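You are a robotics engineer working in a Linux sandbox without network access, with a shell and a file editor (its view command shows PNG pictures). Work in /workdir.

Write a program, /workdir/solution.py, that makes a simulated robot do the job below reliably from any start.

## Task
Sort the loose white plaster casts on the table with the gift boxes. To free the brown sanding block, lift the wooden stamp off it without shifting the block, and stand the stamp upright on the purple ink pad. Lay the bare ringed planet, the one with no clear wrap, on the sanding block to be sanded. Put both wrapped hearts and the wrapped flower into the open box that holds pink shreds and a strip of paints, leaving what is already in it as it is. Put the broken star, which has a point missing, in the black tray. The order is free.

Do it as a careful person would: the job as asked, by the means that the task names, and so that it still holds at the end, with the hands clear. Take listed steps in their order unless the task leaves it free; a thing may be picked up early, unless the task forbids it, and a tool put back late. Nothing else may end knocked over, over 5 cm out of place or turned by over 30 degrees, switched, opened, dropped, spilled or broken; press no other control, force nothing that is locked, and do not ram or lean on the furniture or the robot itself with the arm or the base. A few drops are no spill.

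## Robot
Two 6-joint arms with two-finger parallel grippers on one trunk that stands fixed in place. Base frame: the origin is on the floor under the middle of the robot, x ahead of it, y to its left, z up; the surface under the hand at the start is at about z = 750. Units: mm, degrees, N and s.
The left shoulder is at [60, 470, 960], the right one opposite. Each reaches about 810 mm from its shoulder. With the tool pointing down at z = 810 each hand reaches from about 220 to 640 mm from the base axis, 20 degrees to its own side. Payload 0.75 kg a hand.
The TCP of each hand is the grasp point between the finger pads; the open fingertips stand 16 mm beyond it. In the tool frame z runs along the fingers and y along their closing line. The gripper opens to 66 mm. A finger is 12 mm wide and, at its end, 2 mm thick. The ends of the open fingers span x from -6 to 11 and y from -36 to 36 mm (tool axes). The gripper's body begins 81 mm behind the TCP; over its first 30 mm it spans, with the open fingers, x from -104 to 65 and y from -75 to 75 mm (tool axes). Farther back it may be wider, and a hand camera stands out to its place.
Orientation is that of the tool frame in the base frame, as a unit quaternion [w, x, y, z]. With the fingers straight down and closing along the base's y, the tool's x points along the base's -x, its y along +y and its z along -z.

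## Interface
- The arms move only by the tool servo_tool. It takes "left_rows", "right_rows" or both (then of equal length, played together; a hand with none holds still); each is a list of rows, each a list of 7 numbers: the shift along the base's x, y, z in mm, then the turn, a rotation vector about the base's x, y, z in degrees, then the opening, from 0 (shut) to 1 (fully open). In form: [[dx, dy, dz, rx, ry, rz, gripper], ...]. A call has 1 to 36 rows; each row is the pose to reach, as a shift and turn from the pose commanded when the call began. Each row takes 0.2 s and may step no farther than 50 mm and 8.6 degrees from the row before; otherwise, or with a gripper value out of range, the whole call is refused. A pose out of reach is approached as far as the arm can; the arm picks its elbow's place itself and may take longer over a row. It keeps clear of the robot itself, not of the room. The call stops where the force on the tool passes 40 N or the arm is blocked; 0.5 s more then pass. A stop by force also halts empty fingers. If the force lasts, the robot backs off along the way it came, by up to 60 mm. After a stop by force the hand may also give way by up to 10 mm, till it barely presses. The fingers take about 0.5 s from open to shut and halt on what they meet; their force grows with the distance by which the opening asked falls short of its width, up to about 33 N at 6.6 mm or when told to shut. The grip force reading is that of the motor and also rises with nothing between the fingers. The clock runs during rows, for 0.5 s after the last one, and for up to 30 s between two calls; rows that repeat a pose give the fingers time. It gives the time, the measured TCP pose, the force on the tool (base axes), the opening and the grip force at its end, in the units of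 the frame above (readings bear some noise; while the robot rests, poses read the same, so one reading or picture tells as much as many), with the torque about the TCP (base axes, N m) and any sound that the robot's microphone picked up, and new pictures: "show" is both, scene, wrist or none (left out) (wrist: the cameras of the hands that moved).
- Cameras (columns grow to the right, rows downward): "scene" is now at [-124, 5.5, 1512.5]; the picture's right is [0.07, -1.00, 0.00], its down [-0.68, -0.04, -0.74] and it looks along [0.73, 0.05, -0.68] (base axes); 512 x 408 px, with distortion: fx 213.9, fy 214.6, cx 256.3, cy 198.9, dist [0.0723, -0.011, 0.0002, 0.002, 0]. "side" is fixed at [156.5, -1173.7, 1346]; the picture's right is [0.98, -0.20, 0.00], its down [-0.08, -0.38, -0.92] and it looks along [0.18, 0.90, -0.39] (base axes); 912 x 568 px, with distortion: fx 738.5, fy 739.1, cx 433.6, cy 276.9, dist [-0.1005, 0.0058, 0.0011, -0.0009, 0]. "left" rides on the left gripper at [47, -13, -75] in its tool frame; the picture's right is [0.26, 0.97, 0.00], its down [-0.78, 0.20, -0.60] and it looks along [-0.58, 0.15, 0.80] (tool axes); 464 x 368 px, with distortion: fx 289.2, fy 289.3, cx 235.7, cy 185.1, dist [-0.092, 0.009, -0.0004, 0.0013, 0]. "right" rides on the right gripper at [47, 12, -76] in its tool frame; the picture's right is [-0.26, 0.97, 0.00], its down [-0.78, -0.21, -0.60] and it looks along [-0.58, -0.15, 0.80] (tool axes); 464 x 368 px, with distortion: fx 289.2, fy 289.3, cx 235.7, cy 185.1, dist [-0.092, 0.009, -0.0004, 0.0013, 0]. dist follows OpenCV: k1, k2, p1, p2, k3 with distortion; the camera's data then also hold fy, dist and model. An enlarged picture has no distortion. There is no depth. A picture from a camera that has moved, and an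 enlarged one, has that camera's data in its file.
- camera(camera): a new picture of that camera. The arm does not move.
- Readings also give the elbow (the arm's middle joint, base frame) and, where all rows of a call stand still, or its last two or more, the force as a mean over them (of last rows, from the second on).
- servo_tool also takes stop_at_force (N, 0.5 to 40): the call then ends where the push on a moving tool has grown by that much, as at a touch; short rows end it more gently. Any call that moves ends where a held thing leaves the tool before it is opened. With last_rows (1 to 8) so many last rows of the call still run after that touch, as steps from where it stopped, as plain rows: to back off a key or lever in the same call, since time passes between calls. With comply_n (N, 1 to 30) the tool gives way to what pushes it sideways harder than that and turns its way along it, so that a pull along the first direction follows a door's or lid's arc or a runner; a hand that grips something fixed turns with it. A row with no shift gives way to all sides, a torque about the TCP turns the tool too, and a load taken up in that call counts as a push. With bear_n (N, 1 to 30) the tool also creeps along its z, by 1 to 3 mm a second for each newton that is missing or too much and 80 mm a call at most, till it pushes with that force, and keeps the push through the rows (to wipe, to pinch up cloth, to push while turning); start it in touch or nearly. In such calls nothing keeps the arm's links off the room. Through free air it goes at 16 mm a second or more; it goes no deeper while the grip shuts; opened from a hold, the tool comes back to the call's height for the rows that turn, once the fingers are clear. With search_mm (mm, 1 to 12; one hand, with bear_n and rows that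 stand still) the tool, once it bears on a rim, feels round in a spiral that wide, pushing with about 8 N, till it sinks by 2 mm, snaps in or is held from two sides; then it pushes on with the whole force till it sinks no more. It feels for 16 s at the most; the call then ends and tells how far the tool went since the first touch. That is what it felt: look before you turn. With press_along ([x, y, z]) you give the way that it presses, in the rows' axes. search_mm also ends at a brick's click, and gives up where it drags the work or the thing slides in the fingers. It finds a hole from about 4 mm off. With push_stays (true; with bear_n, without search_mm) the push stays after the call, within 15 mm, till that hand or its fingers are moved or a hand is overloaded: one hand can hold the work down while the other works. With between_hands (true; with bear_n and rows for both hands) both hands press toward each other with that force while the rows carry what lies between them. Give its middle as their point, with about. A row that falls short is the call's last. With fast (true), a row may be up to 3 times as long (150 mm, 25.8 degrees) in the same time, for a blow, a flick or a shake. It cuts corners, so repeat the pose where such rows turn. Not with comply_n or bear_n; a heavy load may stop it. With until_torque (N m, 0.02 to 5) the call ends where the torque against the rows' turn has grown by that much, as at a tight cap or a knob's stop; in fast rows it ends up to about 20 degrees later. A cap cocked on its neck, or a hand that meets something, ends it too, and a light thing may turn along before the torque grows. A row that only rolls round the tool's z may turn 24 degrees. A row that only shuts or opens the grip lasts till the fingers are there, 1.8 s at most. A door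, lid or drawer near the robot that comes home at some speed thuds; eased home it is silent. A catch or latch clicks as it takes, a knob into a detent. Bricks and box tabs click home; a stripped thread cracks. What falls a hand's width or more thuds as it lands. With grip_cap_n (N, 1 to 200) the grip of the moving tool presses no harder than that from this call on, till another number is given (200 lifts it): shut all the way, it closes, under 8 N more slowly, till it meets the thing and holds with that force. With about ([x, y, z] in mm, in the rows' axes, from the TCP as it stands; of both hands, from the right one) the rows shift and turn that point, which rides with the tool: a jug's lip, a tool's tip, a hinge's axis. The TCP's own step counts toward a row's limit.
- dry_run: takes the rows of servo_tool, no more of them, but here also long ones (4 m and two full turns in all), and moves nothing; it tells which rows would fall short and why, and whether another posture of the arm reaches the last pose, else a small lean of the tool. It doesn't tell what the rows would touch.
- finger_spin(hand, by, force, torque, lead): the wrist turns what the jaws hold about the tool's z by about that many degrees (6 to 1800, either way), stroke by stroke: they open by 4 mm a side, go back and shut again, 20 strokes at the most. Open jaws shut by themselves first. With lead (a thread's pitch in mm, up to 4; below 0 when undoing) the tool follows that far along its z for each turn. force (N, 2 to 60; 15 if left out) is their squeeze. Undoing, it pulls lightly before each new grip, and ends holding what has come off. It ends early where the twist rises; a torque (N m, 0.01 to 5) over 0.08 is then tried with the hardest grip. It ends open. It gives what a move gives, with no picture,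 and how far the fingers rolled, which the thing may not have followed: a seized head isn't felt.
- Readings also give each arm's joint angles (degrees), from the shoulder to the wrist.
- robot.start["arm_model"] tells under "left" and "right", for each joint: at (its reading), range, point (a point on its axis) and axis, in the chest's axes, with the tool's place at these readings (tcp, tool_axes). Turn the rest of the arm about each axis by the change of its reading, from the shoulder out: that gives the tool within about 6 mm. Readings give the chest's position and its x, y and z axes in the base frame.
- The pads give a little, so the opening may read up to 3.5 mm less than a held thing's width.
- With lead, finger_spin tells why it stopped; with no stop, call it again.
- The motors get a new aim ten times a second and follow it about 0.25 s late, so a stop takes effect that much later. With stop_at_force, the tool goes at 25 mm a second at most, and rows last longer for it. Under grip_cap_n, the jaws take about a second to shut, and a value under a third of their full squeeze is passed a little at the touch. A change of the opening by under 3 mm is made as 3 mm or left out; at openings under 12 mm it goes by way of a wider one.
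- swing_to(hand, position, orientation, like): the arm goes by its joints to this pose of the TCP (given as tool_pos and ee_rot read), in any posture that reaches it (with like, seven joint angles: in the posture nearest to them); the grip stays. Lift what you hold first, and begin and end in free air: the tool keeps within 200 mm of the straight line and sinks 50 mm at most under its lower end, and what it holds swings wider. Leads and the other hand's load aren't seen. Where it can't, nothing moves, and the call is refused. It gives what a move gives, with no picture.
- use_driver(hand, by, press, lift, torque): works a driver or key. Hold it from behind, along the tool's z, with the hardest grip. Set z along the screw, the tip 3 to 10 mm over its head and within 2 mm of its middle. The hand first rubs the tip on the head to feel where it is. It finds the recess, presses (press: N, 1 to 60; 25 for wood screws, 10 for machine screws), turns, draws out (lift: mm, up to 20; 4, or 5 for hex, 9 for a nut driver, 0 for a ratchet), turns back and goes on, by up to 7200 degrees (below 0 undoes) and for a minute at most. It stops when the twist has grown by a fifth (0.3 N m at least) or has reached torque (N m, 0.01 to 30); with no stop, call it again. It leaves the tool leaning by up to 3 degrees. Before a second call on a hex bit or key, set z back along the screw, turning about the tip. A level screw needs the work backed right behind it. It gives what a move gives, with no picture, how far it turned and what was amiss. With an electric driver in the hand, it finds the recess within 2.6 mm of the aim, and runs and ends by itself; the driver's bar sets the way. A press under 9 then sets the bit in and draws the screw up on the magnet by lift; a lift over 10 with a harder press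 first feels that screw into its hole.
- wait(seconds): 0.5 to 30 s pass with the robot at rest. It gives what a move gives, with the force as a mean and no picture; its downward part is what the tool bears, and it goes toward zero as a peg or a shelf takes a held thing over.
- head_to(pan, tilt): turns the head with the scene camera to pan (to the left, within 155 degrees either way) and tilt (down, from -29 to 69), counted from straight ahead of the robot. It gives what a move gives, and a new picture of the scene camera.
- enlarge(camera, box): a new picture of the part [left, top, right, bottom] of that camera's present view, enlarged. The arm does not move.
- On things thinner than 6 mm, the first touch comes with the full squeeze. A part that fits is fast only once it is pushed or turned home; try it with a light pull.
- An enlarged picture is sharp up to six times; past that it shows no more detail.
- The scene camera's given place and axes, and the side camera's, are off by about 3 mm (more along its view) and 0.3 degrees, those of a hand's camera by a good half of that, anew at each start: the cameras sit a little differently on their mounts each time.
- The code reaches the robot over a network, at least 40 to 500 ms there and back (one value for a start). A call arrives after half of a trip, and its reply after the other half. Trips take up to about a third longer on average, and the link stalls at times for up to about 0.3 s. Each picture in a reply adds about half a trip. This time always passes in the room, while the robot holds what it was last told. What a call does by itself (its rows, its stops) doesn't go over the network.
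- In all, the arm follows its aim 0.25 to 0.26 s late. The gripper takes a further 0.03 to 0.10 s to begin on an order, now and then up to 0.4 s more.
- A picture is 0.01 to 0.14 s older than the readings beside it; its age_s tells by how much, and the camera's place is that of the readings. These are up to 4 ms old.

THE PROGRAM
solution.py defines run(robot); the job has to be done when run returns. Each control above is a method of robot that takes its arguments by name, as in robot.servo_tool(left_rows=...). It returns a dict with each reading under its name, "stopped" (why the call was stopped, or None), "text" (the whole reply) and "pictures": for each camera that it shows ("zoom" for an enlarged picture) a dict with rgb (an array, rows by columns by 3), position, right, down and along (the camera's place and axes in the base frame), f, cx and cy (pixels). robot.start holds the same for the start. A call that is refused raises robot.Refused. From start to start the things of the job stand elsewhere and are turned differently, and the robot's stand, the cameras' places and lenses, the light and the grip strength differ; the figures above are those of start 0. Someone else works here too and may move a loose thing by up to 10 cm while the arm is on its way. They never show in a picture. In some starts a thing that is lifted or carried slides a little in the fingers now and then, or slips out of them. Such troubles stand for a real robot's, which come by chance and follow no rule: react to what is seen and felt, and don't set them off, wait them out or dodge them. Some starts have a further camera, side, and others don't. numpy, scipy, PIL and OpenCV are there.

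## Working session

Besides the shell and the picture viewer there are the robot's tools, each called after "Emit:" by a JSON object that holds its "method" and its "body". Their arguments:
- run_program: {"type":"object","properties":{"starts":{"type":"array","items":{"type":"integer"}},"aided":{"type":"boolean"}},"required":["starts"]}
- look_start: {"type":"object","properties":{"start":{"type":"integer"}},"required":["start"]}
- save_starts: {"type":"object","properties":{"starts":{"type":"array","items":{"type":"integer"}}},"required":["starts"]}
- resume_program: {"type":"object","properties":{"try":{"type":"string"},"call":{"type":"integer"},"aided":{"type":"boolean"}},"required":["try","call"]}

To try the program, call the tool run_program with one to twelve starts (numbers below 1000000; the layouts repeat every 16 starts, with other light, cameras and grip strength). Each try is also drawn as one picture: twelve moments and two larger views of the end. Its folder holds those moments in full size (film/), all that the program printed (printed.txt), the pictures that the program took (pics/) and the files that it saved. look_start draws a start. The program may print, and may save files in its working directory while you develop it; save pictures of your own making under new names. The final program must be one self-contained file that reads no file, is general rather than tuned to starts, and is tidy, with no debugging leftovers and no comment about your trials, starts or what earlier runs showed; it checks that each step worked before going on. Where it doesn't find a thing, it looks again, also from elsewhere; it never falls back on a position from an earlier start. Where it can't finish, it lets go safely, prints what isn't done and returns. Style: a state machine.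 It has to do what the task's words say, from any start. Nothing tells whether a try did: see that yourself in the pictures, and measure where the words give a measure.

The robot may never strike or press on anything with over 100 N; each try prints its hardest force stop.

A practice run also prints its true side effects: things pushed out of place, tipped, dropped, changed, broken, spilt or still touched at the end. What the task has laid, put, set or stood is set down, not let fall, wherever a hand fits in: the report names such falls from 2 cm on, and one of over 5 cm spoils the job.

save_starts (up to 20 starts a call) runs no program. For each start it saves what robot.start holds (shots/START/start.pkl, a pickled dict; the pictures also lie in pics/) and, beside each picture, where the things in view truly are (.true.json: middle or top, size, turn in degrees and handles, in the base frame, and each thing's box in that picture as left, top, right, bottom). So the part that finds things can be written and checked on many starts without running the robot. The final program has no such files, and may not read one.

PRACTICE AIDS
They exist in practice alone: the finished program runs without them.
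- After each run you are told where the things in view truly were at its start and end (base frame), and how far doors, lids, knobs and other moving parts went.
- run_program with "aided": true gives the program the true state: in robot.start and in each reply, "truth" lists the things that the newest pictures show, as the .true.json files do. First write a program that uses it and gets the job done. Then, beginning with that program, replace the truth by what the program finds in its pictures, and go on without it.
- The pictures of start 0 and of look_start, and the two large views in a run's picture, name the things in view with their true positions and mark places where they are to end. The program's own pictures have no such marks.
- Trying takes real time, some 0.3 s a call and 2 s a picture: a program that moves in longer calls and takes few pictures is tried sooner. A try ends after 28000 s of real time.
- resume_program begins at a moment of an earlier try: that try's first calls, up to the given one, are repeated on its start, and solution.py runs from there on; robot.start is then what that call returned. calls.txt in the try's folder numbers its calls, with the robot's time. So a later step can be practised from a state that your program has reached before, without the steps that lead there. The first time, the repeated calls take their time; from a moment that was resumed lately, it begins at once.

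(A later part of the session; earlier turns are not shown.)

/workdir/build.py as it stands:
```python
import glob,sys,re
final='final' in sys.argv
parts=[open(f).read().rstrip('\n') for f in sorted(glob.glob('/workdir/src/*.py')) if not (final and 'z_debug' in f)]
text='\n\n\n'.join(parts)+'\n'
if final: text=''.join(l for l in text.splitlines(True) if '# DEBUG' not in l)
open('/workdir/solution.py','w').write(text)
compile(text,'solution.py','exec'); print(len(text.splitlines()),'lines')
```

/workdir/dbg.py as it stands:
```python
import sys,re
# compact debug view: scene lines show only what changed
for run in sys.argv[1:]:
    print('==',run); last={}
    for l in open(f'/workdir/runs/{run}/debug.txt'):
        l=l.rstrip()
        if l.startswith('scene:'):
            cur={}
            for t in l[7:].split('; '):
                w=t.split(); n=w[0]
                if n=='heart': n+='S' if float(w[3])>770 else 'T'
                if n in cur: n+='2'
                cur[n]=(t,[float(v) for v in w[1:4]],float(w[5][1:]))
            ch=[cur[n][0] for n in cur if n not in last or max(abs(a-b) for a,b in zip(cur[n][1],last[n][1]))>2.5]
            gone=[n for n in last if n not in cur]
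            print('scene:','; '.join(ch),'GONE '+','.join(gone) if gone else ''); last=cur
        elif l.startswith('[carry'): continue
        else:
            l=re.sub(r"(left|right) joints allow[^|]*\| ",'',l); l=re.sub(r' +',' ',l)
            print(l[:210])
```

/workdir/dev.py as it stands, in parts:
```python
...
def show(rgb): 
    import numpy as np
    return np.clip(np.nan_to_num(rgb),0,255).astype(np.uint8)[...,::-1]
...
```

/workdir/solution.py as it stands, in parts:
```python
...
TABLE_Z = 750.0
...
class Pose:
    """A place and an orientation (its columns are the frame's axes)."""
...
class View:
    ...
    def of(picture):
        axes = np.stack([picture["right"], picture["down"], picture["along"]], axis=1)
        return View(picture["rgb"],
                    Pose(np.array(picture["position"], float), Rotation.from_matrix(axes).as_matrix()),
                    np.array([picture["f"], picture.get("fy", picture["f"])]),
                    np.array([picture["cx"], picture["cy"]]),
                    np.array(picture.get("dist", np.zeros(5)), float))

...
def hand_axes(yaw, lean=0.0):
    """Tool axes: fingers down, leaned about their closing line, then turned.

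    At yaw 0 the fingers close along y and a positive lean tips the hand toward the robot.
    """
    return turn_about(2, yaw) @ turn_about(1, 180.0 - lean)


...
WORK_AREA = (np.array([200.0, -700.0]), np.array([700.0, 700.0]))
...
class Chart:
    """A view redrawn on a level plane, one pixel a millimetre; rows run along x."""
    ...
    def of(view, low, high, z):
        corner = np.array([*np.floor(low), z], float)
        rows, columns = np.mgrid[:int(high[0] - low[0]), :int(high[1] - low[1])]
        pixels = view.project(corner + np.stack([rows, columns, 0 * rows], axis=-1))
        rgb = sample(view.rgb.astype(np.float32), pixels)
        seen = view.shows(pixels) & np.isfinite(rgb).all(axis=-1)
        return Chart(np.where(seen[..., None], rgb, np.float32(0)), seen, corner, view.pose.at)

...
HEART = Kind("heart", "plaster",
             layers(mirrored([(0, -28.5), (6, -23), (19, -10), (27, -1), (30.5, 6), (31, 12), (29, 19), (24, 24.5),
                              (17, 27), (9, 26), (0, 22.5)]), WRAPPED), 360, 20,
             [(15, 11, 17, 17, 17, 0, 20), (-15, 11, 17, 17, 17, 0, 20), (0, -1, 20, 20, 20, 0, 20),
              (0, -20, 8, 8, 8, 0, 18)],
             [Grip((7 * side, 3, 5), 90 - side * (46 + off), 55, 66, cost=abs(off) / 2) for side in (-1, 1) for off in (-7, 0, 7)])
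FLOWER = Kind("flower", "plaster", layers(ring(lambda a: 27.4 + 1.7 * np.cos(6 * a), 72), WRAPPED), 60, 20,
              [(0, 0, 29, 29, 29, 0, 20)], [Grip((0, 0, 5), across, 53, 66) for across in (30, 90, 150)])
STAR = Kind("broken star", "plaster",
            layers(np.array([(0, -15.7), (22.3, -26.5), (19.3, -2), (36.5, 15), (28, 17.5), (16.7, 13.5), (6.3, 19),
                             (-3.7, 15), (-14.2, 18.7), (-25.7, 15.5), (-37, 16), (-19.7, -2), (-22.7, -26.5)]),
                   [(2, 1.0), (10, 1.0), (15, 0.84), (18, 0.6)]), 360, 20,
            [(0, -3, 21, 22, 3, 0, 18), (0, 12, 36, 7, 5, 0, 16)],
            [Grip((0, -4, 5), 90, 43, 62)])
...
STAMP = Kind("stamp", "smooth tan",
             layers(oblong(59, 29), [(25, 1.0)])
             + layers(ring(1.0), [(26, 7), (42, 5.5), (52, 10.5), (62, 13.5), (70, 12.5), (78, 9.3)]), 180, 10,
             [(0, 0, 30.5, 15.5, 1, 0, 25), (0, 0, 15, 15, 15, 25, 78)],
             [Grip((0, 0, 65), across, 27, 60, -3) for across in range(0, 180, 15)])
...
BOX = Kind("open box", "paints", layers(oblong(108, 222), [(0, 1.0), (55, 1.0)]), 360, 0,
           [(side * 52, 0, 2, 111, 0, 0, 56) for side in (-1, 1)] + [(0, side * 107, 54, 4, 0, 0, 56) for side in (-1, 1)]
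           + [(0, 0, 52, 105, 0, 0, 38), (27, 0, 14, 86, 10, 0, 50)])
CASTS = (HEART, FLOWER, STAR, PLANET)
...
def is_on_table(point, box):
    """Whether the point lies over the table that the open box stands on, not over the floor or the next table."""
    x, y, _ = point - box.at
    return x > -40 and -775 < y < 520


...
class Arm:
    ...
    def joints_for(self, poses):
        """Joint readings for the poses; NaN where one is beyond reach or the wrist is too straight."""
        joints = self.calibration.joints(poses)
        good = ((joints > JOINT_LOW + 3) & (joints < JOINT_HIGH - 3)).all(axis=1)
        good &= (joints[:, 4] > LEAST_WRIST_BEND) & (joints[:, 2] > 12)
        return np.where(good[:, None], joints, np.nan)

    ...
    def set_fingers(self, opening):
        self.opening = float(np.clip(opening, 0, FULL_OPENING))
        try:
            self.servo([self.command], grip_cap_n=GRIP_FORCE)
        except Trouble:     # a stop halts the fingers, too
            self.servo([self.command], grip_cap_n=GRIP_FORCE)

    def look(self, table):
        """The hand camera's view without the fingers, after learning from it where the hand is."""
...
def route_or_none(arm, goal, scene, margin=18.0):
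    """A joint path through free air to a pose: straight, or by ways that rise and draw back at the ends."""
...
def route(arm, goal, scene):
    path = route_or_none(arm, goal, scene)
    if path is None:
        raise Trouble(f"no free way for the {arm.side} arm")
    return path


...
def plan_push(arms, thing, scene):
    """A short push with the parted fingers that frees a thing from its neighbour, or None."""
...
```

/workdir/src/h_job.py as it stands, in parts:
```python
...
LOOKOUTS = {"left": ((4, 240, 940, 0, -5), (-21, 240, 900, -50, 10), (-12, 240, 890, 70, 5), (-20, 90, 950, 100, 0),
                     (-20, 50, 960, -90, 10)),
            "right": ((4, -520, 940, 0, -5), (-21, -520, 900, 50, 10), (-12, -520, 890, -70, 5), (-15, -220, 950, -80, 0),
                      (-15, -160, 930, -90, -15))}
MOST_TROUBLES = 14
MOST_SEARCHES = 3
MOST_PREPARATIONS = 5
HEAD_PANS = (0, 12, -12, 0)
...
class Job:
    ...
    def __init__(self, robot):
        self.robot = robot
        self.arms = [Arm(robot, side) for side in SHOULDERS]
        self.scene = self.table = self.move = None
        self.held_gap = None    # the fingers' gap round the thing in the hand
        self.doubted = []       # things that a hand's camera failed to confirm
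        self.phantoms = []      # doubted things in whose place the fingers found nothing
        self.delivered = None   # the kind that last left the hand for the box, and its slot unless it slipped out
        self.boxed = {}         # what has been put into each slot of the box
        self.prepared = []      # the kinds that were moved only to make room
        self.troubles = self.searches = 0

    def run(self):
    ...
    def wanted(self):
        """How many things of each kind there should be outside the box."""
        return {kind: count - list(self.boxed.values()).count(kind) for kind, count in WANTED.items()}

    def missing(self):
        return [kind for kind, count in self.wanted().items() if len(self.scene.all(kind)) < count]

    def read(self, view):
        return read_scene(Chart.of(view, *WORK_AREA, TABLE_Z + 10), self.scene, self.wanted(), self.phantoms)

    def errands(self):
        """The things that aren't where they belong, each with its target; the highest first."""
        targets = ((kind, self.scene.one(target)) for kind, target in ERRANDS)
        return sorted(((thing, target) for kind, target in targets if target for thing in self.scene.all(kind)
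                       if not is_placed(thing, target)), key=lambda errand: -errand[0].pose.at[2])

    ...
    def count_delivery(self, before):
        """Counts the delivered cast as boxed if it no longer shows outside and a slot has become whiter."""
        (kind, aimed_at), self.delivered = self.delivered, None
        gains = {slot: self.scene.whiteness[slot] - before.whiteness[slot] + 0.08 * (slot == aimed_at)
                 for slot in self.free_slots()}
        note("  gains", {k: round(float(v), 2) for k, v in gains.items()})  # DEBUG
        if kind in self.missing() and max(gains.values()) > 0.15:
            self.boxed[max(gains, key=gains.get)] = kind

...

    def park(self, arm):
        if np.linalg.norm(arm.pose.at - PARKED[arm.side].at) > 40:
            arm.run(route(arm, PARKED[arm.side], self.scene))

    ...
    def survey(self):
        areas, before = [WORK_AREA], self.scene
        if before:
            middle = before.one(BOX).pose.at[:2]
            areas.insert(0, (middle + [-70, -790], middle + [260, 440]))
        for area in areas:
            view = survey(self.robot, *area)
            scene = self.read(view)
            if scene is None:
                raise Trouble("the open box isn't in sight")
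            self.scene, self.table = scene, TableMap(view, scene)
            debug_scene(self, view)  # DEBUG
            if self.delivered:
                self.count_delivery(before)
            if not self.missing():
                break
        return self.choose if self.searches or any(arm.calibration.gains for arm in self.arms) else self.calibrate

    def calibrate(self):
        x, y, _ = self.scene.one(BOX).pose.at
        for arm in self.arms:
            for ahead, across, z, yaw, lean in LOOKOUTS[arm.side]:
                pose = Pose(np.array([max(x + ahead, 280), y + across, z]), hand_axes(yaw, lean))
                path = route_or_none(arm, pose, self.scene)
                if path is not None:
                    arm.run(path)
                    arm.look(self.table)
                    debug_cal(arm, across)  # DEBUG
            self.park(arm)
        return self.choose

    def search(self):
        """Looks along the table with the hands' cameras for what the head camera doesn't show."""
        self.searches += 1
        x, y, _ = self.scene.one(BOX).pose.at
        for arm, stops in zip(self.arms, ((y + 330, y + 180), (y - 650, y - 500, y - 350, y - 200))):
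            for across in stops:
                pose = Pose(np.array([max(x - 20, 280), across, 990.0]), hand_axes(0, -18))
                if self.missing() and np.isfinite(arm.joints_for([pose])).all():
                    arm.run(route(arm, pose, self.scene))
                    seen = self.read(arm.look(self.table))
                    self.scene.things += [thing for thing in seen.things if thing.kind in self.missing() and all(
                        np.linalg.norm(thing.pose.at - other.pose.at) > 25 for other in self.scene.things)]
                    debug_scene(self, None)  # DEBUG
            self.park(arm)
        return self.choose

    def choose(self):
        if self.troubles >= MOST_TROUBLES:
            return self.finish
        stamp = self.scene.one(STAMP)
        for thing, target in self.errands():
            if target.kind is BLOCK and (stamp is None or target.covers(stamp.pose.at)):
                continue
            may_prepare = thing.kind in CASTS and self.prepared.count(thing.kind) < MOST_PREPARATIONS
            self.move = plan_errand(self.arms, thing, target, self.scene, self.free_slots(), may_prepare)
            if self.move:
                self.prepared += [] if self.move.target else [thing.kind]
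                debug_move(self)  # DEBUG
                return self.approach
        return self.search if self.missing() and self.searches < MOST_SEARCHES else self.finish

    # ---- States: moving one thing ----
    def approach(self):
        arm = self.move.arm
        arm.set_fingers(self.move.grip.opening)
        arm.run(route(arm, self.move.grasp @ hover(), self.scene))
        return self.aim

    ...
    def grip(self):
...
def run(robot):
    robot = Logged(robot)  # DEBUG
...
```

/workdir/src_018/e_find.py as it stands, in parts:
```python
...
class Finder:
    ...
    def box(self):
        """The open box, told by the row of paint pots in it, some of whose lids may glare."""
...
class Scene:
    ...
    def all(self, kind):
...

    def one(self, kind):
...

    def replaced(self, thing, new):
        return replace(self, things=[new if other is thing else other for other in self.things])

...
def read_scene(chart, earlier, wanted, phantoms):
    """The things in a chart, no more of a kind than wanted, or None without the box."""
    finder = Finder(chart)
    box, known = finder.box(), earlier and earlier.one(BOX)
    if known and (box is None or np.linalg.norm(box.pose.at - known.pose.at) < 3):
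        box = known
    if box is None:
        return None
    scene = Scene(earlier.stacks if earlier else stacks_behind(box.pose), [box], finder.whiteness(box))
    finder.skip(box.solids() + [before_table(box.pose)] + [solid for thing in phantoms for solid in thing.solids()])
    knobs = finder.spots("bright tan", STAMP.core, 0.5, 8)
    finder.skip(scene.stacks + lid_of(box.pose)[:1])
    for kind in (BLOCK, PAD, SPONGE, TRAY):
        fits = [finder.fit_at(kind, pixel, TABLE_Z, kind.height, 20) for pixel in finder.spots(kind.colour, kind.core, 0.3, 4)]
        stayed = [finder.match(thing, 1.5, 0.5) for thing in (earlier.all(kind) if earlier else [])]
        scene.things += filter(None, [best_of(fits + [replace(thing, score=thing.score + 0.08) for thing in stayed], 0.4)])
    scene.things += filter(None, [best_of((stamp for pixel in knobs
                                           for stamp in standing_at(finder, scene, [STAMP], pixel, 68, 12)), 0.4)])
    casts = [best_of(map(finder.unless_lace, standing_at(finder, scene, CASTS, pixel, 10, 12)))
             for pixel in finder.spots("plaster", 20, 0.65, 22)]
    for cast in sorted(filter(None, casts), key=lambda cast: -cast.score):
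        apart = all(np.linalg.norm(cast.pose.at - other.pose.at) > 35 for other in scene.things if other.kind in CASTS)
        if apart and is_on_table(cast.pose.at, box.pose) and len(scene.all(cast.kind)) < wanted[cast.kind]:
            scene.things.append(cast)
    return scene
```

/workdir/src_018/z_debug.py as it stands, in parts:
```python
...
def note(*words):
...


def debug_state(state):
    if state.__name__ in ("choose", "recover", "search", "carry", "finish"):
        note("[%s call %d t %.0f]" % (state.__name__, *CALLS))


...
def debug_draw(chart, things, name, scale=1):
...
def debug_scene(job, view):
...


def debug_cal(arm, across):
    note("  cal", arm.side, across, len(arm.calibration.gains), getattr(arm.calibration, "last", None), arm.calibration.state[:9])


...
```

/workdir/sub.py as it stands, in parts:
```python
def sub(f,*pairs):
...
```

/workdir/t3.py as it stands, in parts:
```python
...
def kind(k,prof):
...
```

```bash
cd /workdir && python3 - <<'E'
from sub import sub
sub('h_job.py','''MOST_TROUBLES = 14
MOST_SEARCHES = 3
''','''SEARCH_STOPS = {"left": (330, 190), "right": (-660, -520, -380, -240)}      # y from the box
MOST_TROUBLES = 14
MOST_SEARCHES = 6
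''','''        self.doubted = []       # things that a hand's camera failed to confirm
''','''        self.sighted = []       # things that only a hand's camera has shown
        self.doubted = []       # things that a hand's camera failed to confirm
''','''    def errands(self):
''','''    def adopt(self, things):
        """Adds those things to the scene that are missing from it; returns them."""
        adopted = []
        for thing in things:
            if thing.kind in self.missing() and not self.scene.has_one_like(thing):
                self.scene.things.append(thing)
                adopted.append(thing)
        return adopted

    def errands(self):
''','0.08 * (slot == aimed_at)','0.12 * (slot == aimed_at)',
'''    def park(self, arm):
''','''    def look_from(self, arm, ahead, across, z, yaw, lean):
        """The hand camera's view from a pose given by its x and y from the box; None if the way isn't free."""
        x, y, _ = self.scene.one(BOX).pose.at
        path = route_or_none(arm, Pose(np.array([max(x + ahead, 280), y + across, z]), hand_axes(yaw, lean)), self.scene)
        if path is None:
            return None
        arm.run(path)
        return arm.look(self.table)

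    def park(self, arm):
''','''        return self.choose if self.searches or any(arm.calibration.gains for arm in self.arms) else self.calibrate

    def calibrate(self):
        x, y, _ = self.scene.one(BOX).pose.at
        for arm in self.arms:
            for ahead, across, z, yaw, lean in LOOKOUTS[arm.side]:
                pose = Pose(np.array([max(x + ahead, 280), y + across, z]), hand_axes(yaw, lean))
                path = route_or_none(arm, pose, self.scene)
                if path is not None:
                    arm.run(path)
                    arm.look(self.table)
                    debug_cal(arm, across)  # DEBUG
            self.park(arm)
        return self.choose

    def search(self):
        """Looks along the table with the hands' cameras for what the head camera doesn't show."""
        self.searches += 1
        x, y, _ = self.scene.one(BOX).pose.at
        for arm, stops in zip(self.arms, ((y + 330, y + 180), (y - 650, y - 500, y - 350, y - 200))):
            for across in stops:
                pose = Pose(np.array([max(x - 20, 280), across, 990.0]), hand_axes(0, -18))
                if self.missing() and np.isfinite(arm.joints_for([pose])).all():
                    arm.run(route(arm, pose, self.scene))
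                    seen = self.read(arm.look(self.table))
                    self.scene.things += [thing for thing in seen.things if thing.kind in self.missing() and all(
                        np.linalg.norm(thing.pose.at - other.pose.at) > 25 for other in self.scene.things)]
                    debug_scene(self, None)  # DEBUG
            self.park(arm)
        return self.choose
''','''        return self.search if any(arm.calibration.gains for arm in self.arms) else self.calibrate

    def calibrate(self):
        for arm in self.arms:
            for lookout in LOOKOUTS[arm.side]:
                self.look_from(arm, *lookout)
                debug_cal(arm, lookout[1])  # DEBUG
            self.park(arm)
        return self.search

    def search(self):
        """Looks along the table with the hands' cameras for anything that the head camera doesn't show."""
        self.sighted = self.adopt(self.sighted)
        if self.missing() and self.searches < MOST_SEARCHES:
            self.searches += 1
            for arm in self.arms:
                for across in SEARCH_STOPS[arm.side]:
                    view = self.missing() and self.look_from(arm, -20, across, 990, 0, -10)
                    if view:
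                        self.sighted += self.adopt(self.read(view).things)
                        debug_search(self, view)  # DEBUG
                self.park(arm)
        return self.choose
''','''        return self.search if self.missing() and self.searches < MOST_SEARCHES else self.finish
''','''        return self.finish
''','''        arm = self.move.arm
        arm.set_fingers(self.move.grip.opening)
''','''        arm = self.move.arm
        self.sighted = [thing for thing in self.sighted if thing is not self.move.thing]
        arm.set_fingers(self.move.grip.opening)
''','''            scene = self.read(view)
''','''            scene = self.read(view)
            debug_blind(scene)  # DEBUG
''')
sub('e_find.py','''    def replaced(self, thing, new):
''','''    def has_one_like(self, thing):
        """Whether a thing of that kind, or for a cast any cast, already lies in about that place."""
        return any(np.linalg.norm(thing.pose.at - other.pose.at) < 35 for other in self.things
                   if other.kind is thing.kind or {other.kind, thing.kind} <= set(CASTS))

    def replaced(self, thing, new):
''','''        apart = all(np.linalg.norm(cast.pose.at - other.pose.at) > 35 for other in scene.things if other.kind in CASTS)
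        if apart and is_on_table(cast.pose.at, box.pose) and len(scene.all(cast.kind)) < wanted[cast.kind]:
''','''        is_wanted = len(scene.all(cast.kind)) < wanted[cast.kind]
        if is_wanted and is_on_table(cast.pose.at, box.pose) and not scene.has_one_like(cast):
''')
sub('z_debug.py','''def debug_cal(arm, across):
''','''TEST = ""


def debug_blind(scene):
    if scene and "blind" in TEST:
        scene.things = [t for t in scene.things if t.kind not in (STAR, FLOWER, STAMP)]


def debug_search(job, view):
    seen = job.read(view)
    note("  searched:", "; ".join("%s %.0f %.0f %.0f y%.0f s%.2f" % (t.kind.name.split()[-1], *t.pose.at, t.pose.yaw, t.score) for t in seen.things[1:]), "| missing", [k.name for k in job.missing()])
    debug_draw(Chart.of(view, *WORK_AREA, TABLE_Z + 10), seen.things, "search")


def debug_cal(arm, across):
''','''("choose", "recover", "search", "carry", "finish")''','''("choose", "recover", "finish")''')
s=open('/workdir/build.py').read()
s=s.replace("open('/workdir/solution.py','w')","text=text.replace('TEST = \"\"','TEST = %r'%' '.join(sys.argv[1:]))\nopen('/workdir/solution.py','w')")
open('/workdir/build.py','w').write(s)
E
cat >> src/z_debug.py <<'E'


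if "fork" in TEST:
    plain_errand, FORKED = plan_errand, set()

    def plan_errand(arms, thing, target, scene, free_slots, may_prepare):
        if thing.kind in (HEART, FLOWER, STAR) and thing.kind not in FORKED:
            move = plan_push(arms, thing, scene)
            if move:
                FORKED.add(thing.kind)
                return move
        return plain_errand(arms, thing, target, scene, free_slots, may_prepare)
E
python3 build.py blind; grep -n "^TEST" solution.py
```

```text
1777 lines
1703:TEST = 'blind'
```

Emit:
{"method": "run_program", "body": {"starts": [3]}}

```text
start 3: the program ran to its end; ended at 578 s after 345 calls; force stops 0; side effects: none; picture: runs/019_start3/film.png
truly, at the start (base frame, mm): stamp middle [414.0, -320.0, 820.0], turned -90.0 degrees; ink pad middle [410.0, -226.0, 757.0], turned 0.0 degrees; wrapped plaster heart middle [395.0, 223.0, 760.0], turned -158.0 degrees; sample box top [382.0, 29.0, 753.0], turned -88.0 degrees; wrapped plaster flower middle [402.0, 331.0, 760.0], turned -78.0 degrees; wrapped plaster heart middle [413.0, -140.0, 793.0], turned -90.0 degrees; plaster planet middle [415.0, -400.0, 761.0], turned 0.0 degrees; sanding block middle [415.0, -320.0, 766.0], turned -90.0 degrees; broken plaster star middle [399.0, -502.0, 759.0], turned 21.0 degrees; black tray top [554.0, -472.0, 754.0], turned 165.0 degrees; sample box tuck flap middle [476.0, 32.0, 928.0], turned to 59.0 degrees (shut 0.0, open 90.0); sample box lid middle [456.0, 31.0, 855.0], turned to 115.0 degrees (shut 0.0, open 150.0); orange paint pot lid middle [409.0, -12.0, 797.0], turned to -0.0 degrees (shut 0.0, open 160.0); green paint pot lid middle [409.0, 16.0, 797.0], turned to -0.0 degrees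 (shut 0.0, open 160.0); pink paint pot lid middle [410.0, -41.0, 797.0], turned to -0.0 degrees (shut 0.0, open 160.0); yellow paint pot lid middle [408.0, 45.0, 797.0], turned to -0.0 degrees (shut 0.0, open 160.0)
truly, at the end (base frame, mm): stamp middle [410.0, -229.0, 803.0], turned -173.0 degrees; ink pad middle [411.0, -226.0, 757.0], turned 0.0 degrees; wrapped plaster heart middle [369.0, 25.0, 803.0], turned -108.0 degrees; wrapped plaster flower middle [365.0, -37.0, 798.0], turned -125.0 degrees; wrapped plaster heart middle [361.0, 98.0, 799.0], turned -110.0 degrees; plaster planet middle [415.0, -321.0, 791.0], turned 41.0 degrees; sanding block middle [414.0, -320.0, 766.0], turned -90.0 degrees; broken plaster star middle [556.0, -476.0, 764.0], turned 41.0 degrees; black tray top [555.0, -472.0, 754.0], turned 165.0 degrees; gift box lid middle [573.0, 435.0, 965.0], turned to -0.0 degrees (shut 0.0, open 150.0); gift box middle [573.0, 451.0, 948.0], turned -1.0 degrees; gift box lid middle [592.0, 448.0, 909.0], turned to -0.0 degrees (shut 0.0, open 150.0); gift box lid middle [592.0, 352.0, 965.0], turned to -0.0 degrees (shut 0.0, open 150.0); gift box middle [592.0, 464.0, 892.0], turned 1.0 degrees; gift box middle [592.0, 336.0, 948.0], turned 180.0 degrees; card offcut middle [450.0, -600.0, 751.0], turned -90.0 degrees
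truly, parts that move: sample box tuck flap turns from 0 (shut) to 90 (open) degrees: 59 at the start, 58.9 to 59 on the way, 58.9 at the end; sample box lid turns from 0 (shut) to 150 (open) degrees: 115 at the start, 115 to 115.5 on the way, 115.5 at the end; orange paint pot lid turns from 0 (shut) to 160 (open) degrees: -0 at the start, -0 to -0 on the way, -0 at the end; green paint pot lid turns from 0 (shut) to 160 (open) degrees: -0 at the start, -0 to -0 on the way, -0 at the end; pink paint pot lid turns from 0 (shut) to 160 (open) degrees: -0 at the start, -0 to -0 on the way, -0 at the end; yellow paint pot lid turns from 0 (shut) to 160 (open) degrees: -0 at the start, -0 to -0 on the way, -0 at the end; gift box lid turns from 0 (shut) to 150 (open) degrees: -0 at the start, -0 to -0 on the way, -0 at the end; gift box lid turns from 0 (shut) to 150 (open) degrees: -0 at the start, -0 to -0 on the way, -0 at the end
finish: boxed {63.0: 'heart', -63.0: 'flower', 0.0: 'heart'} troubles 0
```

```bash
cd /workdir && python3 dbg.py 019_start3 | grep -E "searched|MOVE|look|TROUBLE|gains|finish" | cut -c1-220
```

```text
 searched: flower 402 340 750 y-16 s0.57 | missing ['broken star', 'stamp']
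 searched: flower 403 340 750 y-16 s0.55; heart 397 228 750 y-157 s0.52 | missing ['broken star', 'stamp']
 searched: | missing ['broken star', 'stamp']
 searched: block 414 -313 750 y-90 s0.52; tray 552 -464 750 y-16 s0.93; star 398 -491 750 y21 s0.89 | missing ['stamp']
 searched: block 414 -313 750 y-90 s0.75; pad 410 -221 750 y0 s0.60; tray 552 -464 750 y-16 s0.91; stamp 413 -314 781 y-90 s0.77; planet 415 -394 750 y-2 s0.70; heart 370 -275 750 y-137 s0.53 | missing []
MOVE heart: right y41 l24 q5=19 room6 turn-20 up34 bk40 slot 63.0 cost41 to [363.6 98.2 790. ]
 look heart shift [-0.5 -2.5] turn -2 score 0.70 pics 8 call 51
 look open box shift [0.1 2.5] turn 0 score 1.00 pics 8 call 56
 gains {-63.0: 0.09, 63.0: 0.65, 0.0: 0.02}
MOVE stamp: right y60 l8 q5=44 room10 turn-90 up16 bk0 slot None cost5 to [ 408.7 -219.6 764.5]
 look stamp shift [-1. -1.5] turn -6 score 0.61 pics 9 call 91
 look ink pad shift [-3. -1.] turn -3 score 0.81 pics 9 call 96
 searched: flower 402 340 750 y-16 s0.56 | missing ['stamp']
 searched: flower 403 340 750 y-19 s0.55; heart 396 229 750 y-157 s0.51 | missing ['stamp']
 searched: | missing ['stamp']
 searched: block 412 -314 750 y-90 s0.51; tray 552 -464 750 y-16 s0.91; star 398 -491 750 y21 s0.89 | missing ['stamp']
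 searched: block 412 -313 750 y-90 s0.87; pad 412 -220 750 y0 s0.65; tray 552 -464 750 y-16 s0.91; planet 415 -394 750 y-2 s0.72 | missing ['stamp']
 searched: block 412 -314 750 y-90 s0.54; pad 412 -220 750 y0 s0.58; sponge 414 -133 750 y-90 s0.97; stamp 409 -222 764 y6 s0.86; star 398 -490 750 y20 s0.56 | missing []
MOVE broken star: right y-159 l0 q5=34 room33 turn20 up34 bk0 slot None cost5 to [ 552.2 -464. 754. ]
 look broken star shift [0.5 0. ] turn 0 score 0.87 pics 14 call 142
 look black tray shift [ 2.5 -1.5] turn 0 score 0.94 pics 15 call 152
 searched: flower 402 341 750 y-16 s0.56 | missing ['broken star']
 searched: flower 403 340 750 y-18 s0.54; heart 396 229 750 y-157 s0.51 | missing ['broken star']
 searched: | missing ['broken star']
 searched: block 412 -314 750 y-90 s0.55; tray 552 -464 750 y-16 s0.94; star 553 -466 754 y40 s0.79 | missing []
MOVE PRE planet: right y-86 l-20 q5=40 room6 turn0 PUSH slot None cost21 to [ 413.9 -425.5 750. ]
 look planet shift [0. 0.] turn 2 score 0.73 pics 18 call 193
MOVE planet: right y-157 l-4 q5=30 room8 turn30 up16 bk0 slot None cost6 to [ 411. -312.8 781. ]
 look planet shift [ 1.5 -1. ] turn -1 score 0.93 pics 19 call 220
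 look sanding block shift [ 3. -2.5] turn 1 score 0.78 pics 19 call 228
MOVE flower: left y-136 l-12 q5=31 room14 turn-50 up24 bk12 slot -63.0 cost22 to [367.8 -24.4 790. ]
 look flower shift [-1. -2.] turn -2 score 0.63 pics 11 call 258
 look open box shift [0. 0.] turn 0 score 1.00 pics 11 call 269
 gains {-63.0: 0.58, 0.0: 0.0}
MOVE heart: left y154 l0 q5=40 room9 turn50 up24 bk24 slot 0.0 cost26 to [367.6 35.6 790. ]
 look heart shift [2. 2.] turn 3 score 0.75 pics 12 call 307
 look open box shift [2.9 4.8] turn 0 score 1.00 pics 12 call 317
 gains {0.0: 0.64}
[finish call 345 t 571]
```

```bash
cd /workdir && python3 build.py fork
```

```text
1777 lines
```

Emit:
{"method": "run_program", "body": {"starts": [5,9]}}

```text
start 5: the program ran to its end; ended at 574 s after 298 calls; force stops 0; side effects: none; picture: runs/020_start5/film.png
truly, at the start (base frame, mm): stamp middle [314.0, -270.0, 820.0], turned -90.0 degrees; ink pad middle [310.0, -176.0, 757.0], turned 0.0 degrees; wrapped plaster heart middle [312.0, 248.0, 760.0], turned -1.0 degrees; sample box top [282.0, 79.0, 753.0], turned -88.0 degrees; wrapped plaster flower middle [286.0, 375.0, 760.0], turned 16.0 degrees; wrapped plaster heart middle [313.0, -90.0, 793.0], turned -90.0 degrees; plaster planet middle [315.0, -350.0, 761.0], turned 0.0 degrees; sanding block middle [315.0, -270.0, 766.0], turned -90.0 degrees; broken plaster star middle [281.0, -476.0, 759.0], turned 32.0 degrees; black tray top [430.0, -420.0, 754.0], turned -89.0 degrees; sample box tuck flap middle [376.0, 82.0, 928.0], turned to 59.0 degrees (shut 0.0, open 90.0); sample box lid middle [356.0, 81.0, 855.0], turned to 115.0 degrees (shut 0.0, open 150.0); gift box middle [503.0, 28.0, 948.0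], turned -180.0 degrees; gift box lid middle [503.0, 44.0, 965.0], turned to -0.0 degrees (shut 0.0, open 150.0); gift box lid middle [506.0, 21.0, 909.0], turned to -0.0 degrees (shut 0.0, open 150.0); pink paint pot lid middle [310.0, 9.0, 797.0], turned to -0.0 degrees (shut 0.0, open 160.0)
truly, at the end (base frame, mm): stamp middle [315.0, -179.0, 803.0], turned -177.0 degrees; ink pad middle [310.0, -176.0, 757.0], turned 0.0 degrees; wrapped plaster heart middle [267.0, 70.0, 802.0], turned 112.0 degrees; wrapped plaster flower middle [259.0, 9.0, 798.0], turned -74.0 degrees; wrapped plaster heart middle [263.0, 148.0, 800.0], turned -108.0 degrees; plaster planet middle [312.0, -267.0, 790.0], turned -72.0 degrees; sanding block middle [314.0, -270.0, 766.0], turned -90.0 degrees; broken plaster star middle [430.0, -427.0, 764.0], turned 22.0 degrees; black tray top [430.0, -420.0, 754.0], turned -89.0 degrees; gift box lid middle [473.0, 485.0, 965.0], turned to -0.0 degrees (shut 0.0, open 150.0); gift box middle [473.0, 501.0, 948.0], turned -1.0 degrees; gift box lid middle [492.0, 402.0, 965.0], turned to -0.0 degrees (shut 0.0, open 150.0); gift box lid middle [492.0, 498.0, 909.0], turned to -0.0 degrees (shut 0.0, open 150.0); gift box middle [492.0, 386.0, 948.0], turned 180.0 degrees; gift box middle [492.0, 514.0, 892.0], turned 1.0 degrees; gift box lid middle [500.0, 379.0, 909.0], turned to -0.0 degrees (shut 0.0, open 150.0)
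truly, parts that move: sample box tuck flap turns from 0 (shut) to 90 (open) degrees: 59 at the start, 59 to 59 on the way, 59 at the end; sample box lid turns from 0 (shut) to 150 (open) degrees: 115 at the start, 115 to 115.4 on the way, 115.4 at the end; gift box lid turns from 0 (shut) to 150 (open) degrees: -0 at the start, -0 to -0 on the way, -0 at the end; gift box lid turns from 0 (shut) to 150 (open) degrees: -0 at the start, -0 to -0 on the way, -0 at the end; pink paint pot lid turns from 0 (shut) to 160 (open) degrees: -0 at the start, -0 to -0 on the way, -0 at the end; gift box lid turns from 0 (shut) to 150 (open) degrees: -0 at the start, -0 to -0 on the way, -0 at the end; gift box lid turns from 0 (shut) to 150 (open) degrees: -0 at the start, -0 to -0 on the way, -0 at the end; gift box lid turns from 0 (shut) to 150 (open) degrees: -0 at the start, -0 to -0 on the way, -0 at the end
finish: boxed {63.0: 'heart', -63.0: 'flower', 0.0: 'heart'} troubles 0

start 9: the program ran to its end; ended at 472 s after 275 calls; force stops 0; side effects: none; picture: runs/020_start9/film.png
truly, at the start (base frame, mm): stamp middle [464.0, -270.0, 820.0], turned -90.0 degrees; ink pad middle [460.0, -176.0, 757.0], turned 0.0 degrees; wrapped plaster heart middle [458.0, 250.0, 760.0], turned -179.0 degrees; sample box top [432.0, 79.0, 753.0], turned -88.0 degrees; wrapped plaster flower middle [454.0, 357.0, 760.0], turned -149.0 degrees; wrapped plaster heart middle [463.0, -90.0, 793.0], turned -90.0 degrees; plaster planet middle [465.0, -350.0, 761.0], turned 0.0 degrees; sanding block middle [465.0, -270.0, 766.0], turned -90.0 degrees; broken plaster star middle [432.0, -514.0, 759.0], turned 10.0 degrees; black tray top [584.0, -430.0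, 754.0], turned 101.0 degrees; sample box tuck flap middle [526.0, 82.0, 928.0], turned to 59.0 degrees (shut 0.0, open 90.0); sample box lid middle [506.0, 81.0, 855.0], turned to 115.0 degrees (shut 0.0, open 150.0); paper shred middle [399.0, 117.0, 781.0], its own corners [[379.0, 184.0, 799.0], [422.0, 52.0, 775.0], [425.0, 55.0, 774.0], [384.0, 184.0, 799.0]], 100% lying open; green paint pot lid middle [459.0, 66.0, 797.0], turned to -0.0 degrees (shut 0.0, open 160.0); plaster rocket middle [421.0, 78.0, 781.0], turned -89.0 degrees; orange paint pot lid middle [459.0, 38.0, 797.0], turned to -0.0 degrees (shut 0.0, open 160.0)
truly, at the end (base frame, mm): stamp middle [465.0, -176.0, 803.0], turned -170.0 degrees; ink pad middle [462.0, -175.0, 757.0], turned 0.0 degrees; wrapped plaster heart middle [415.0, 71.0, 802.0], turned -103.0 degrees; wrapped plaster flower middle [417.0, 137.0, 799.0], turned -112.0 degrees; wrapped plaster heart middle [413.0, 18.0, 798.0], turned -176.0 degrees; plaster planet middle [461.0, -271.0, 790.0], turned 62.0 degrees; sanding block middle [464.0, -270.0, 766.0], turned -90.0 degrees; broken plaster star middle [578.0, -436.0, 764.0], turned 6.0 degrees; black tray top [585.0, -430.0, 754.0], turned 101.0 degrees; gift box lid middle [623.0, 485.0, 965.0], turned to -0.0 degrees (shut 0.0, open 150.0); gift box middle [623.0, 501.0, 948.0], turned -1.0 degrees; card offcut middle [500.0, -550.0, 751.0], turned -90.0 degrees; gift box lid middle [642.0, 402.0, 965.0], turned to -0.0 degrees (shut 0.0, open 150.0); gift box lid middle [642.0, 498.0, 909.0], turned to -0.0 degrees (shut 0.0, open 150.0); gift box middle [642.0, 514.0, 892.0], turned 1.0 degrees; gift box middle [642.0, 386.0, 948.0], turned 180.0 degrees
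truly, parts that move: sample box tuck flap turns from 0 (shut) to 90 (open) degrees: 59 at the start, 59 to 59 on the way, 59 at the end; sample box lid turns from 0 (shut) to 150 (open) degrees: 115 at the start, 115 to 115.4 on the way, 115.4 at the end; green paint pot lid turns from 0 (shut) to 160 (open) degrees: -0 at the start, -0 to -0 on the way, -0 at the end; orange paint pot lid turns from 0 (shut) to 160 (open) degrees: -0 at the start, -0 to -0 on the way, -0 at the end; gift box lid turns from 0 (shut) to 150 (open) degrees: -0 at the start, -0 to -0 on the way, -0 at the end; gift box lid turns from 0 (shut) to 150 (open) degrees: -0 at the start, -0 to -0 on the way, -0 at the end; gift box lid turns from 0 (shut) to 150 (open) degrees: -0 at the start, -0 to -0 on the way, -0 at the end; gift box lid turns from 0 (shut) to 150 (open) degrees: -0 at the start, -0 to -0 on the way, -0 at the end
Trouble in 'aim': the flower isn't where it was
finish: boxed {-63.0: 'heart', 63.0: 'flower', 0.0: 'heart'} troubles 1
```

```bash
cd /workdir && python3 dbg.py 020_start5 020_start9 | grep -v " cal " | grep -A6 -E "PUSH|TROUBLE" | cut -c1-170
```

```text
MOVE PRE broken star: right y18 l-8 q5=33 room25 turn0 PUSH slot None cost45 to [ 300.7 -441.8 750. ]
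 look broken star shift [ 0.5 -1. ] turn 0 score 0.87 pics 8 call 97
 fork miss [ 0.5 -0.3 1.8 -0. -0.2 -0.4] gap 66.0 f 6
 pushed miss [-1.4 -0.4 2.1 0.2 0.3 -0.5] gap 46.6 f 2
scene: star 274 -453 750 y27 s0.87 
[choose call 110 t 201]
MOVE broken star: right y27 l-8 q5=33 room32 turn0 up34 bk0 slot None cost5 to [ 422.7 -410.1 754. ]
--
MOVE PRE planet: right y-87 l-20 q5=29 room5 turn0 PUSH slot None cost23 to [ 308.9 -374.5 750. ]
 look planet shift [0.5 0.5] turn 4 score 0.72 pics 11 call 140
 fork miss [ 1. 0.7 2.6 0.1 -0.4 0. ] gap 66.0 f 5
 pushed miss [ 1.9 -0.4 4.6 0.2 -0.1 0.1] gap 54.0 f -10
scene: planet 310 -371 750 y6 s0.84 
[choose call 153 t 277]
MOVE planet: right y172 l32 q5=66 room8 turn-80 up16 bk0 slot None cost9 to [ 308.5 -262.8 781. ]
--
MOVE PRE flower: left y76 l12 q5=29 room15 turn0 PUSH slot None cost46 to [275.8 345.4 750. ]
 look flower shift [ 1.5 -1. ] turn 3 score 0.54 pics 5 call 182
 fork miss [-0.5 1.5 3.3 0.2 -0.2 0.1] gap 66.0 f 7
 pushed miss [-0.5 0.7 3.1 0. -0.2 -0. ] gap 52.5 f 8
scene: flower 276 355 750 y14 s0.80 
[choose call 195 t 360]
MOVE flower: left y-106 l-8 q5=28 room10 turn-80 up24 bk12 slot -63.0 cost21 to [266.1 24. 790. ]
--
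MOVE PRE heart: left y-157 l-8 q5=24 room13 turn0 PUSH slot None cost49 to [273.8 274.4 750. ]
 look heart shift [1. 0.5] turn 4 score 0.70 pics 8 call 257
 fork miss [ 0.1 0.4 2. 0.3 0. -0.1] gap 65.8 f 6
 pushed miss [0.2 0.9 2.7 0.2 0.2 0.2] gap 49.0 f -9
scene: heart 276 277 750 y-5 s0.80 
[choose call 270 t 518]
MOVE heart: left y-139 l8 q5=31 room9 turn120 up24 bk24 slot 0.0 cost17 to [266.1 84. 790. ]
--
MOVE PRE broken star: right y11 l0 q5=39 room60 turn0 PUSH slot None cost45 to [ 458.3 -498.8 750. ]
 look broken star shift [ 1.5 -1. ] turn -1 score 0.90 pics 7 call 97
 fork miss [ 0.4 -0.6 3.4 0. 0. -0.1] gap 66.0 f 5
 !! call 101 time_s: 176.7 | stopped in row 2 (right hand): the held thing left the tool; the commanded pose is now the measured one stopped in row 2 (right hand): the he
 pushed miss [-0.1 -0.4 4.6 -0.1 0.1 -0.3] gap 37.9 f 5
scene: star 450 -502 750 y7 s0.78 
[choose call 111 t 188]
--
MOVE PRE planet: right y-85 l-20 q5=46 room5 turn0 PUSH slot None cost20 to [ 464.5 -388.5 750. ]
 look planet shift [0. 0.5] turn 1 score 0.76 pics 9 call 148
 fork miss [ 0.7 -0.1 2.1 0.2 -0.3 0.1] gap 66.0 f 6
 pushed miss [ 1.1 -0. 2.7 -0.3 -0.4 0.4] gap 54.1 f -9
scene: planet 467 -385 750 y9 s0.81 
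[choose call 161 t 267]
MOVE planet: right y23 l12 q5=28 room7 turn50 up16 bk0 slot None cost7 to [ 461. -275.4 781. ]
--
MOVE PRE flower: left y-149 l-12 q5=31 room14 turn0 PUSH slot None cost46 to [424.1 334.5 750. ]
 look flower shift [ 12. -10.5] turn 8 score 0.04 pics 4 call 194
TROUBLE the flower isn't where it was call 194
[recover call 194 t 327]
scene: flower 444 302 750 y-29 s0.78 
[choose call 201 t 336]
MOVE flower: left y-29 l16 q5=17 room10 turn40 up24 bk12 slot 63.0 cost24 to [413. 132.4 790. ]
 look flower shift [0. 1.] turn 1 score 0.79 pics 5 call 204
 feel 12.4/7 11.1/6 10.3/7 10.2/12 touch
--
MOVE PRE heart: left y123 l-28 q5=16 room11 turn0 PUSH slot None cost56 to [453.3 273.9 750. ]
 look heart shift [ 0.5 -2. ] turn -1 score 0.61 pics 6 call 233
 fork miss [ 0.8 -0.5 4.4 -0.4 -0.4 0. ] gap 65.6 f 7
 pushed miss [ 1. -1.3 6. -0.4 -0.4 -0.3] gap 55.1 f -2
scene: heart 457 268 750 y178 s0.68 
[choose call 246 t 416]
MOVE heart: left y-55 l20 q5=20 room15 turn80 up34 bk24 slot 0.0 cost34 to [414.9 72.4 790. ]
```

```bash
cd /workdir && python3 build.py final && python3 - <<'E'
import re,ast,collections
t=open('solution.py').read()
print(collections.Counter((len(l)-1)//10*10+10 for l in t.splitlines() if len(l)>100))
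tree=ast.parse(t)
names=set()
for n in ast.walk(tree):
    if isinstance(n,(ast.FunctionDef,ast.ClassDef)): names.add(n.name)
    if isinstance(n,ast.Name) and isinstance(n.ctx,ast.Store): names.add(n.id)
    if isinstance(n,ast.Attribute) and isinstance(n.ctx,ast.Store): names.add(n.attr)
    if isinstance(n,ast.arg): names.add(n.arg)
    if isinstance(n,ast.alias): names.add(n.asname or n.name)
for n in sorted(names):
    if len(re.findall(r'\b'+n+r'\b',t))<2: print('once',n)
for i,l in enumerate(t.splitlines(),1):
    if len(l)>120: print(i,len(l),l)
print([l for l in t.splitlines() if re.search('debug|note\(|pickle|open\(',l)])
E
python3 -c "import pyflakes" ; python3 -c "import black"; python3 -c "import pycodestyle"
```

```text
1641 lines
Counter({110: 79, 120: 55, 130: 25, 140: 1})
once __matmul__
once on_plane
329 127         return Solid(frame @ Pose.level(x, y, (bottom + top) / 2, 0), np.array([half_x, half_y, (top - bottom) / 2]), rounding)
382 131              [Grip((7 * side, 3, 5), 90 - side * (46 + off), 55, 66, cost=abs(off) / 2) for side in (-1, 1) for off in (-7, 0, 7)])
407 122             [(0, side * 48, 74, 4, 0, 0, 24) for side in (-1, 1)] + [(side * 70, 0, 4, 52, 0, 0, 24) for side in (-1, 1)])
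409 122            [(side * 52, 0, 2, 111, 0, 0, 56) for side in (-1, 1)] + [(0, side * 107, 54, 4, 0, 0, 56) for side in (-1, 1)]
557 121         loops = [loop[:, 0] / 2 + corner for loop in cv2.findContours(mask, cv2.RETR_EXTERNAL, cv2.CHAIN_APPROX_NONE)[0]]
627 121             rows = {along: [*at, TABLE_Z + PAINT_TOP] + turn_about(2, yaws)[..., 1] * (along - first) for along in fills}
697 127         fits = [finder.fit_at(kind, pixel, TABLE_Z, kind.height, 20) for pixel in finder.spots(kind.colour, kind.core, 0.3, 4)]
699 123         scene.things += filter(None, [best_of(fits + [replace(thing, score=thing.score + 0.08) for thing in stayed], 0.4)])
779 122         self.view, solids = replace(view, rgb=blur(view.rgb, 3)), scene.solids() + [before_table(scene.one(BOX).pose, 26)]
832 122             slopes = np.stack([(self.corrected(view, joints, state + step).project(points) - guess.project(points)) / 0.01
871 130         points += itertools.product((back, (back + front) / 2, front), gap / 2 + np.array([0, min(2 + 0.42 * (17 - z), 28)]), [z])
919 121             rows = [[*map(float, self.command.step_to(pose)), self.opening / FULL_OPENING] for pose in poses[:MOST_ROWS]]
926 126             self.command, self.free_moves = forward(self.side, self.joints + 0.7 * sag_and_play(self.side, self.joints)[0]), 0
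1062 128         path += list(np.linspace(start, end, int(max(length / mm, turn / 5.5, np.abs(end - start).max() / JOINT_STEP)) + 2)[1:])
1071 125     lifts = [np.array([-back, 0, up]) for up, back in ((0, 0), (50, 0), (50, 40), (110, 0), (110, 45), (180, 20), (180, 70))]
1076 121             room = clearances([arm.calibration.hand(q) for q in joint_path(arm.side, corners, 15)], points, solids).min()
1146 123                      + [0.004 * lean ** 2 for _, lean in options] + 0.004 * abs(thing.pose.at[1] - SHOULDERS[arm.side][1]))
1164 122         way = [end.shifted([-x, 0, level - end.at[2]]) for end, x in ((start, 0), (start, back), (goal, back), (goal, 0))]
1174 121     at_ends = clearances([start @ move.hold, goal @ move.hold], points, sunk(solids, max(start.at[2], goal.at[2]))).min()
1195 125     costs = discomfort(joints) + 0.01 * swings + [goal.cost + 0.015 * abs(wrap(goal.pose.yaw - start.yaw)) for goal in goals]
1199 121     points, hands = loaded_points(move, move.grip.width + RELEASE, slack=-6.0), [goal.pose @ move.hold for goal in goals]
1200 121     rooms = np.min([clearances([hand.shifted(UP * rise) for hand in hands], points, solids) for rise in (0, 12)], axis=0)
1246 123     return min((move.cost for move in grasps(arms, moved, thing.kind.grips, scene.replaced(thing, moved))), default=np.inf)
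1273 126         if rooms.min() > -1 and rooms[-1] > 4 and np.isfinite(move.arm.joints_for(hands)).all() and can_approach(move, scene):
1317 122             "right": ((4, -520, 940, 0, -5), (-21, -520, 900, 50, 10), (-12, -520, 890, -70, 5), (-15, -220, 950, -80, 0),
1421 121         path = route_or_none(arm, Pose(np.array([max(x + ahead, 280), y + across, z]), hand_axes(yaw, lean)), self.scene)
[]<stdin>:16: SyntaxWarning: invalid escape sequence '\('
Traceback (most recent call last):
  File "<string>", line 1, in <module>
    import pyflakes
ModuleNotFoundError: No module named 'pyflakes'
Traceback (most recent call last):
  File "<string>", line 1, in <module>
    import black
ModuleNotFoundError: No module named 'black'
Traceback (most recent call last):
  File "<string>", line 1, in <module>
    import pycodestyle
ModuleNotFoundError: No module named 'pycodestyle'
```

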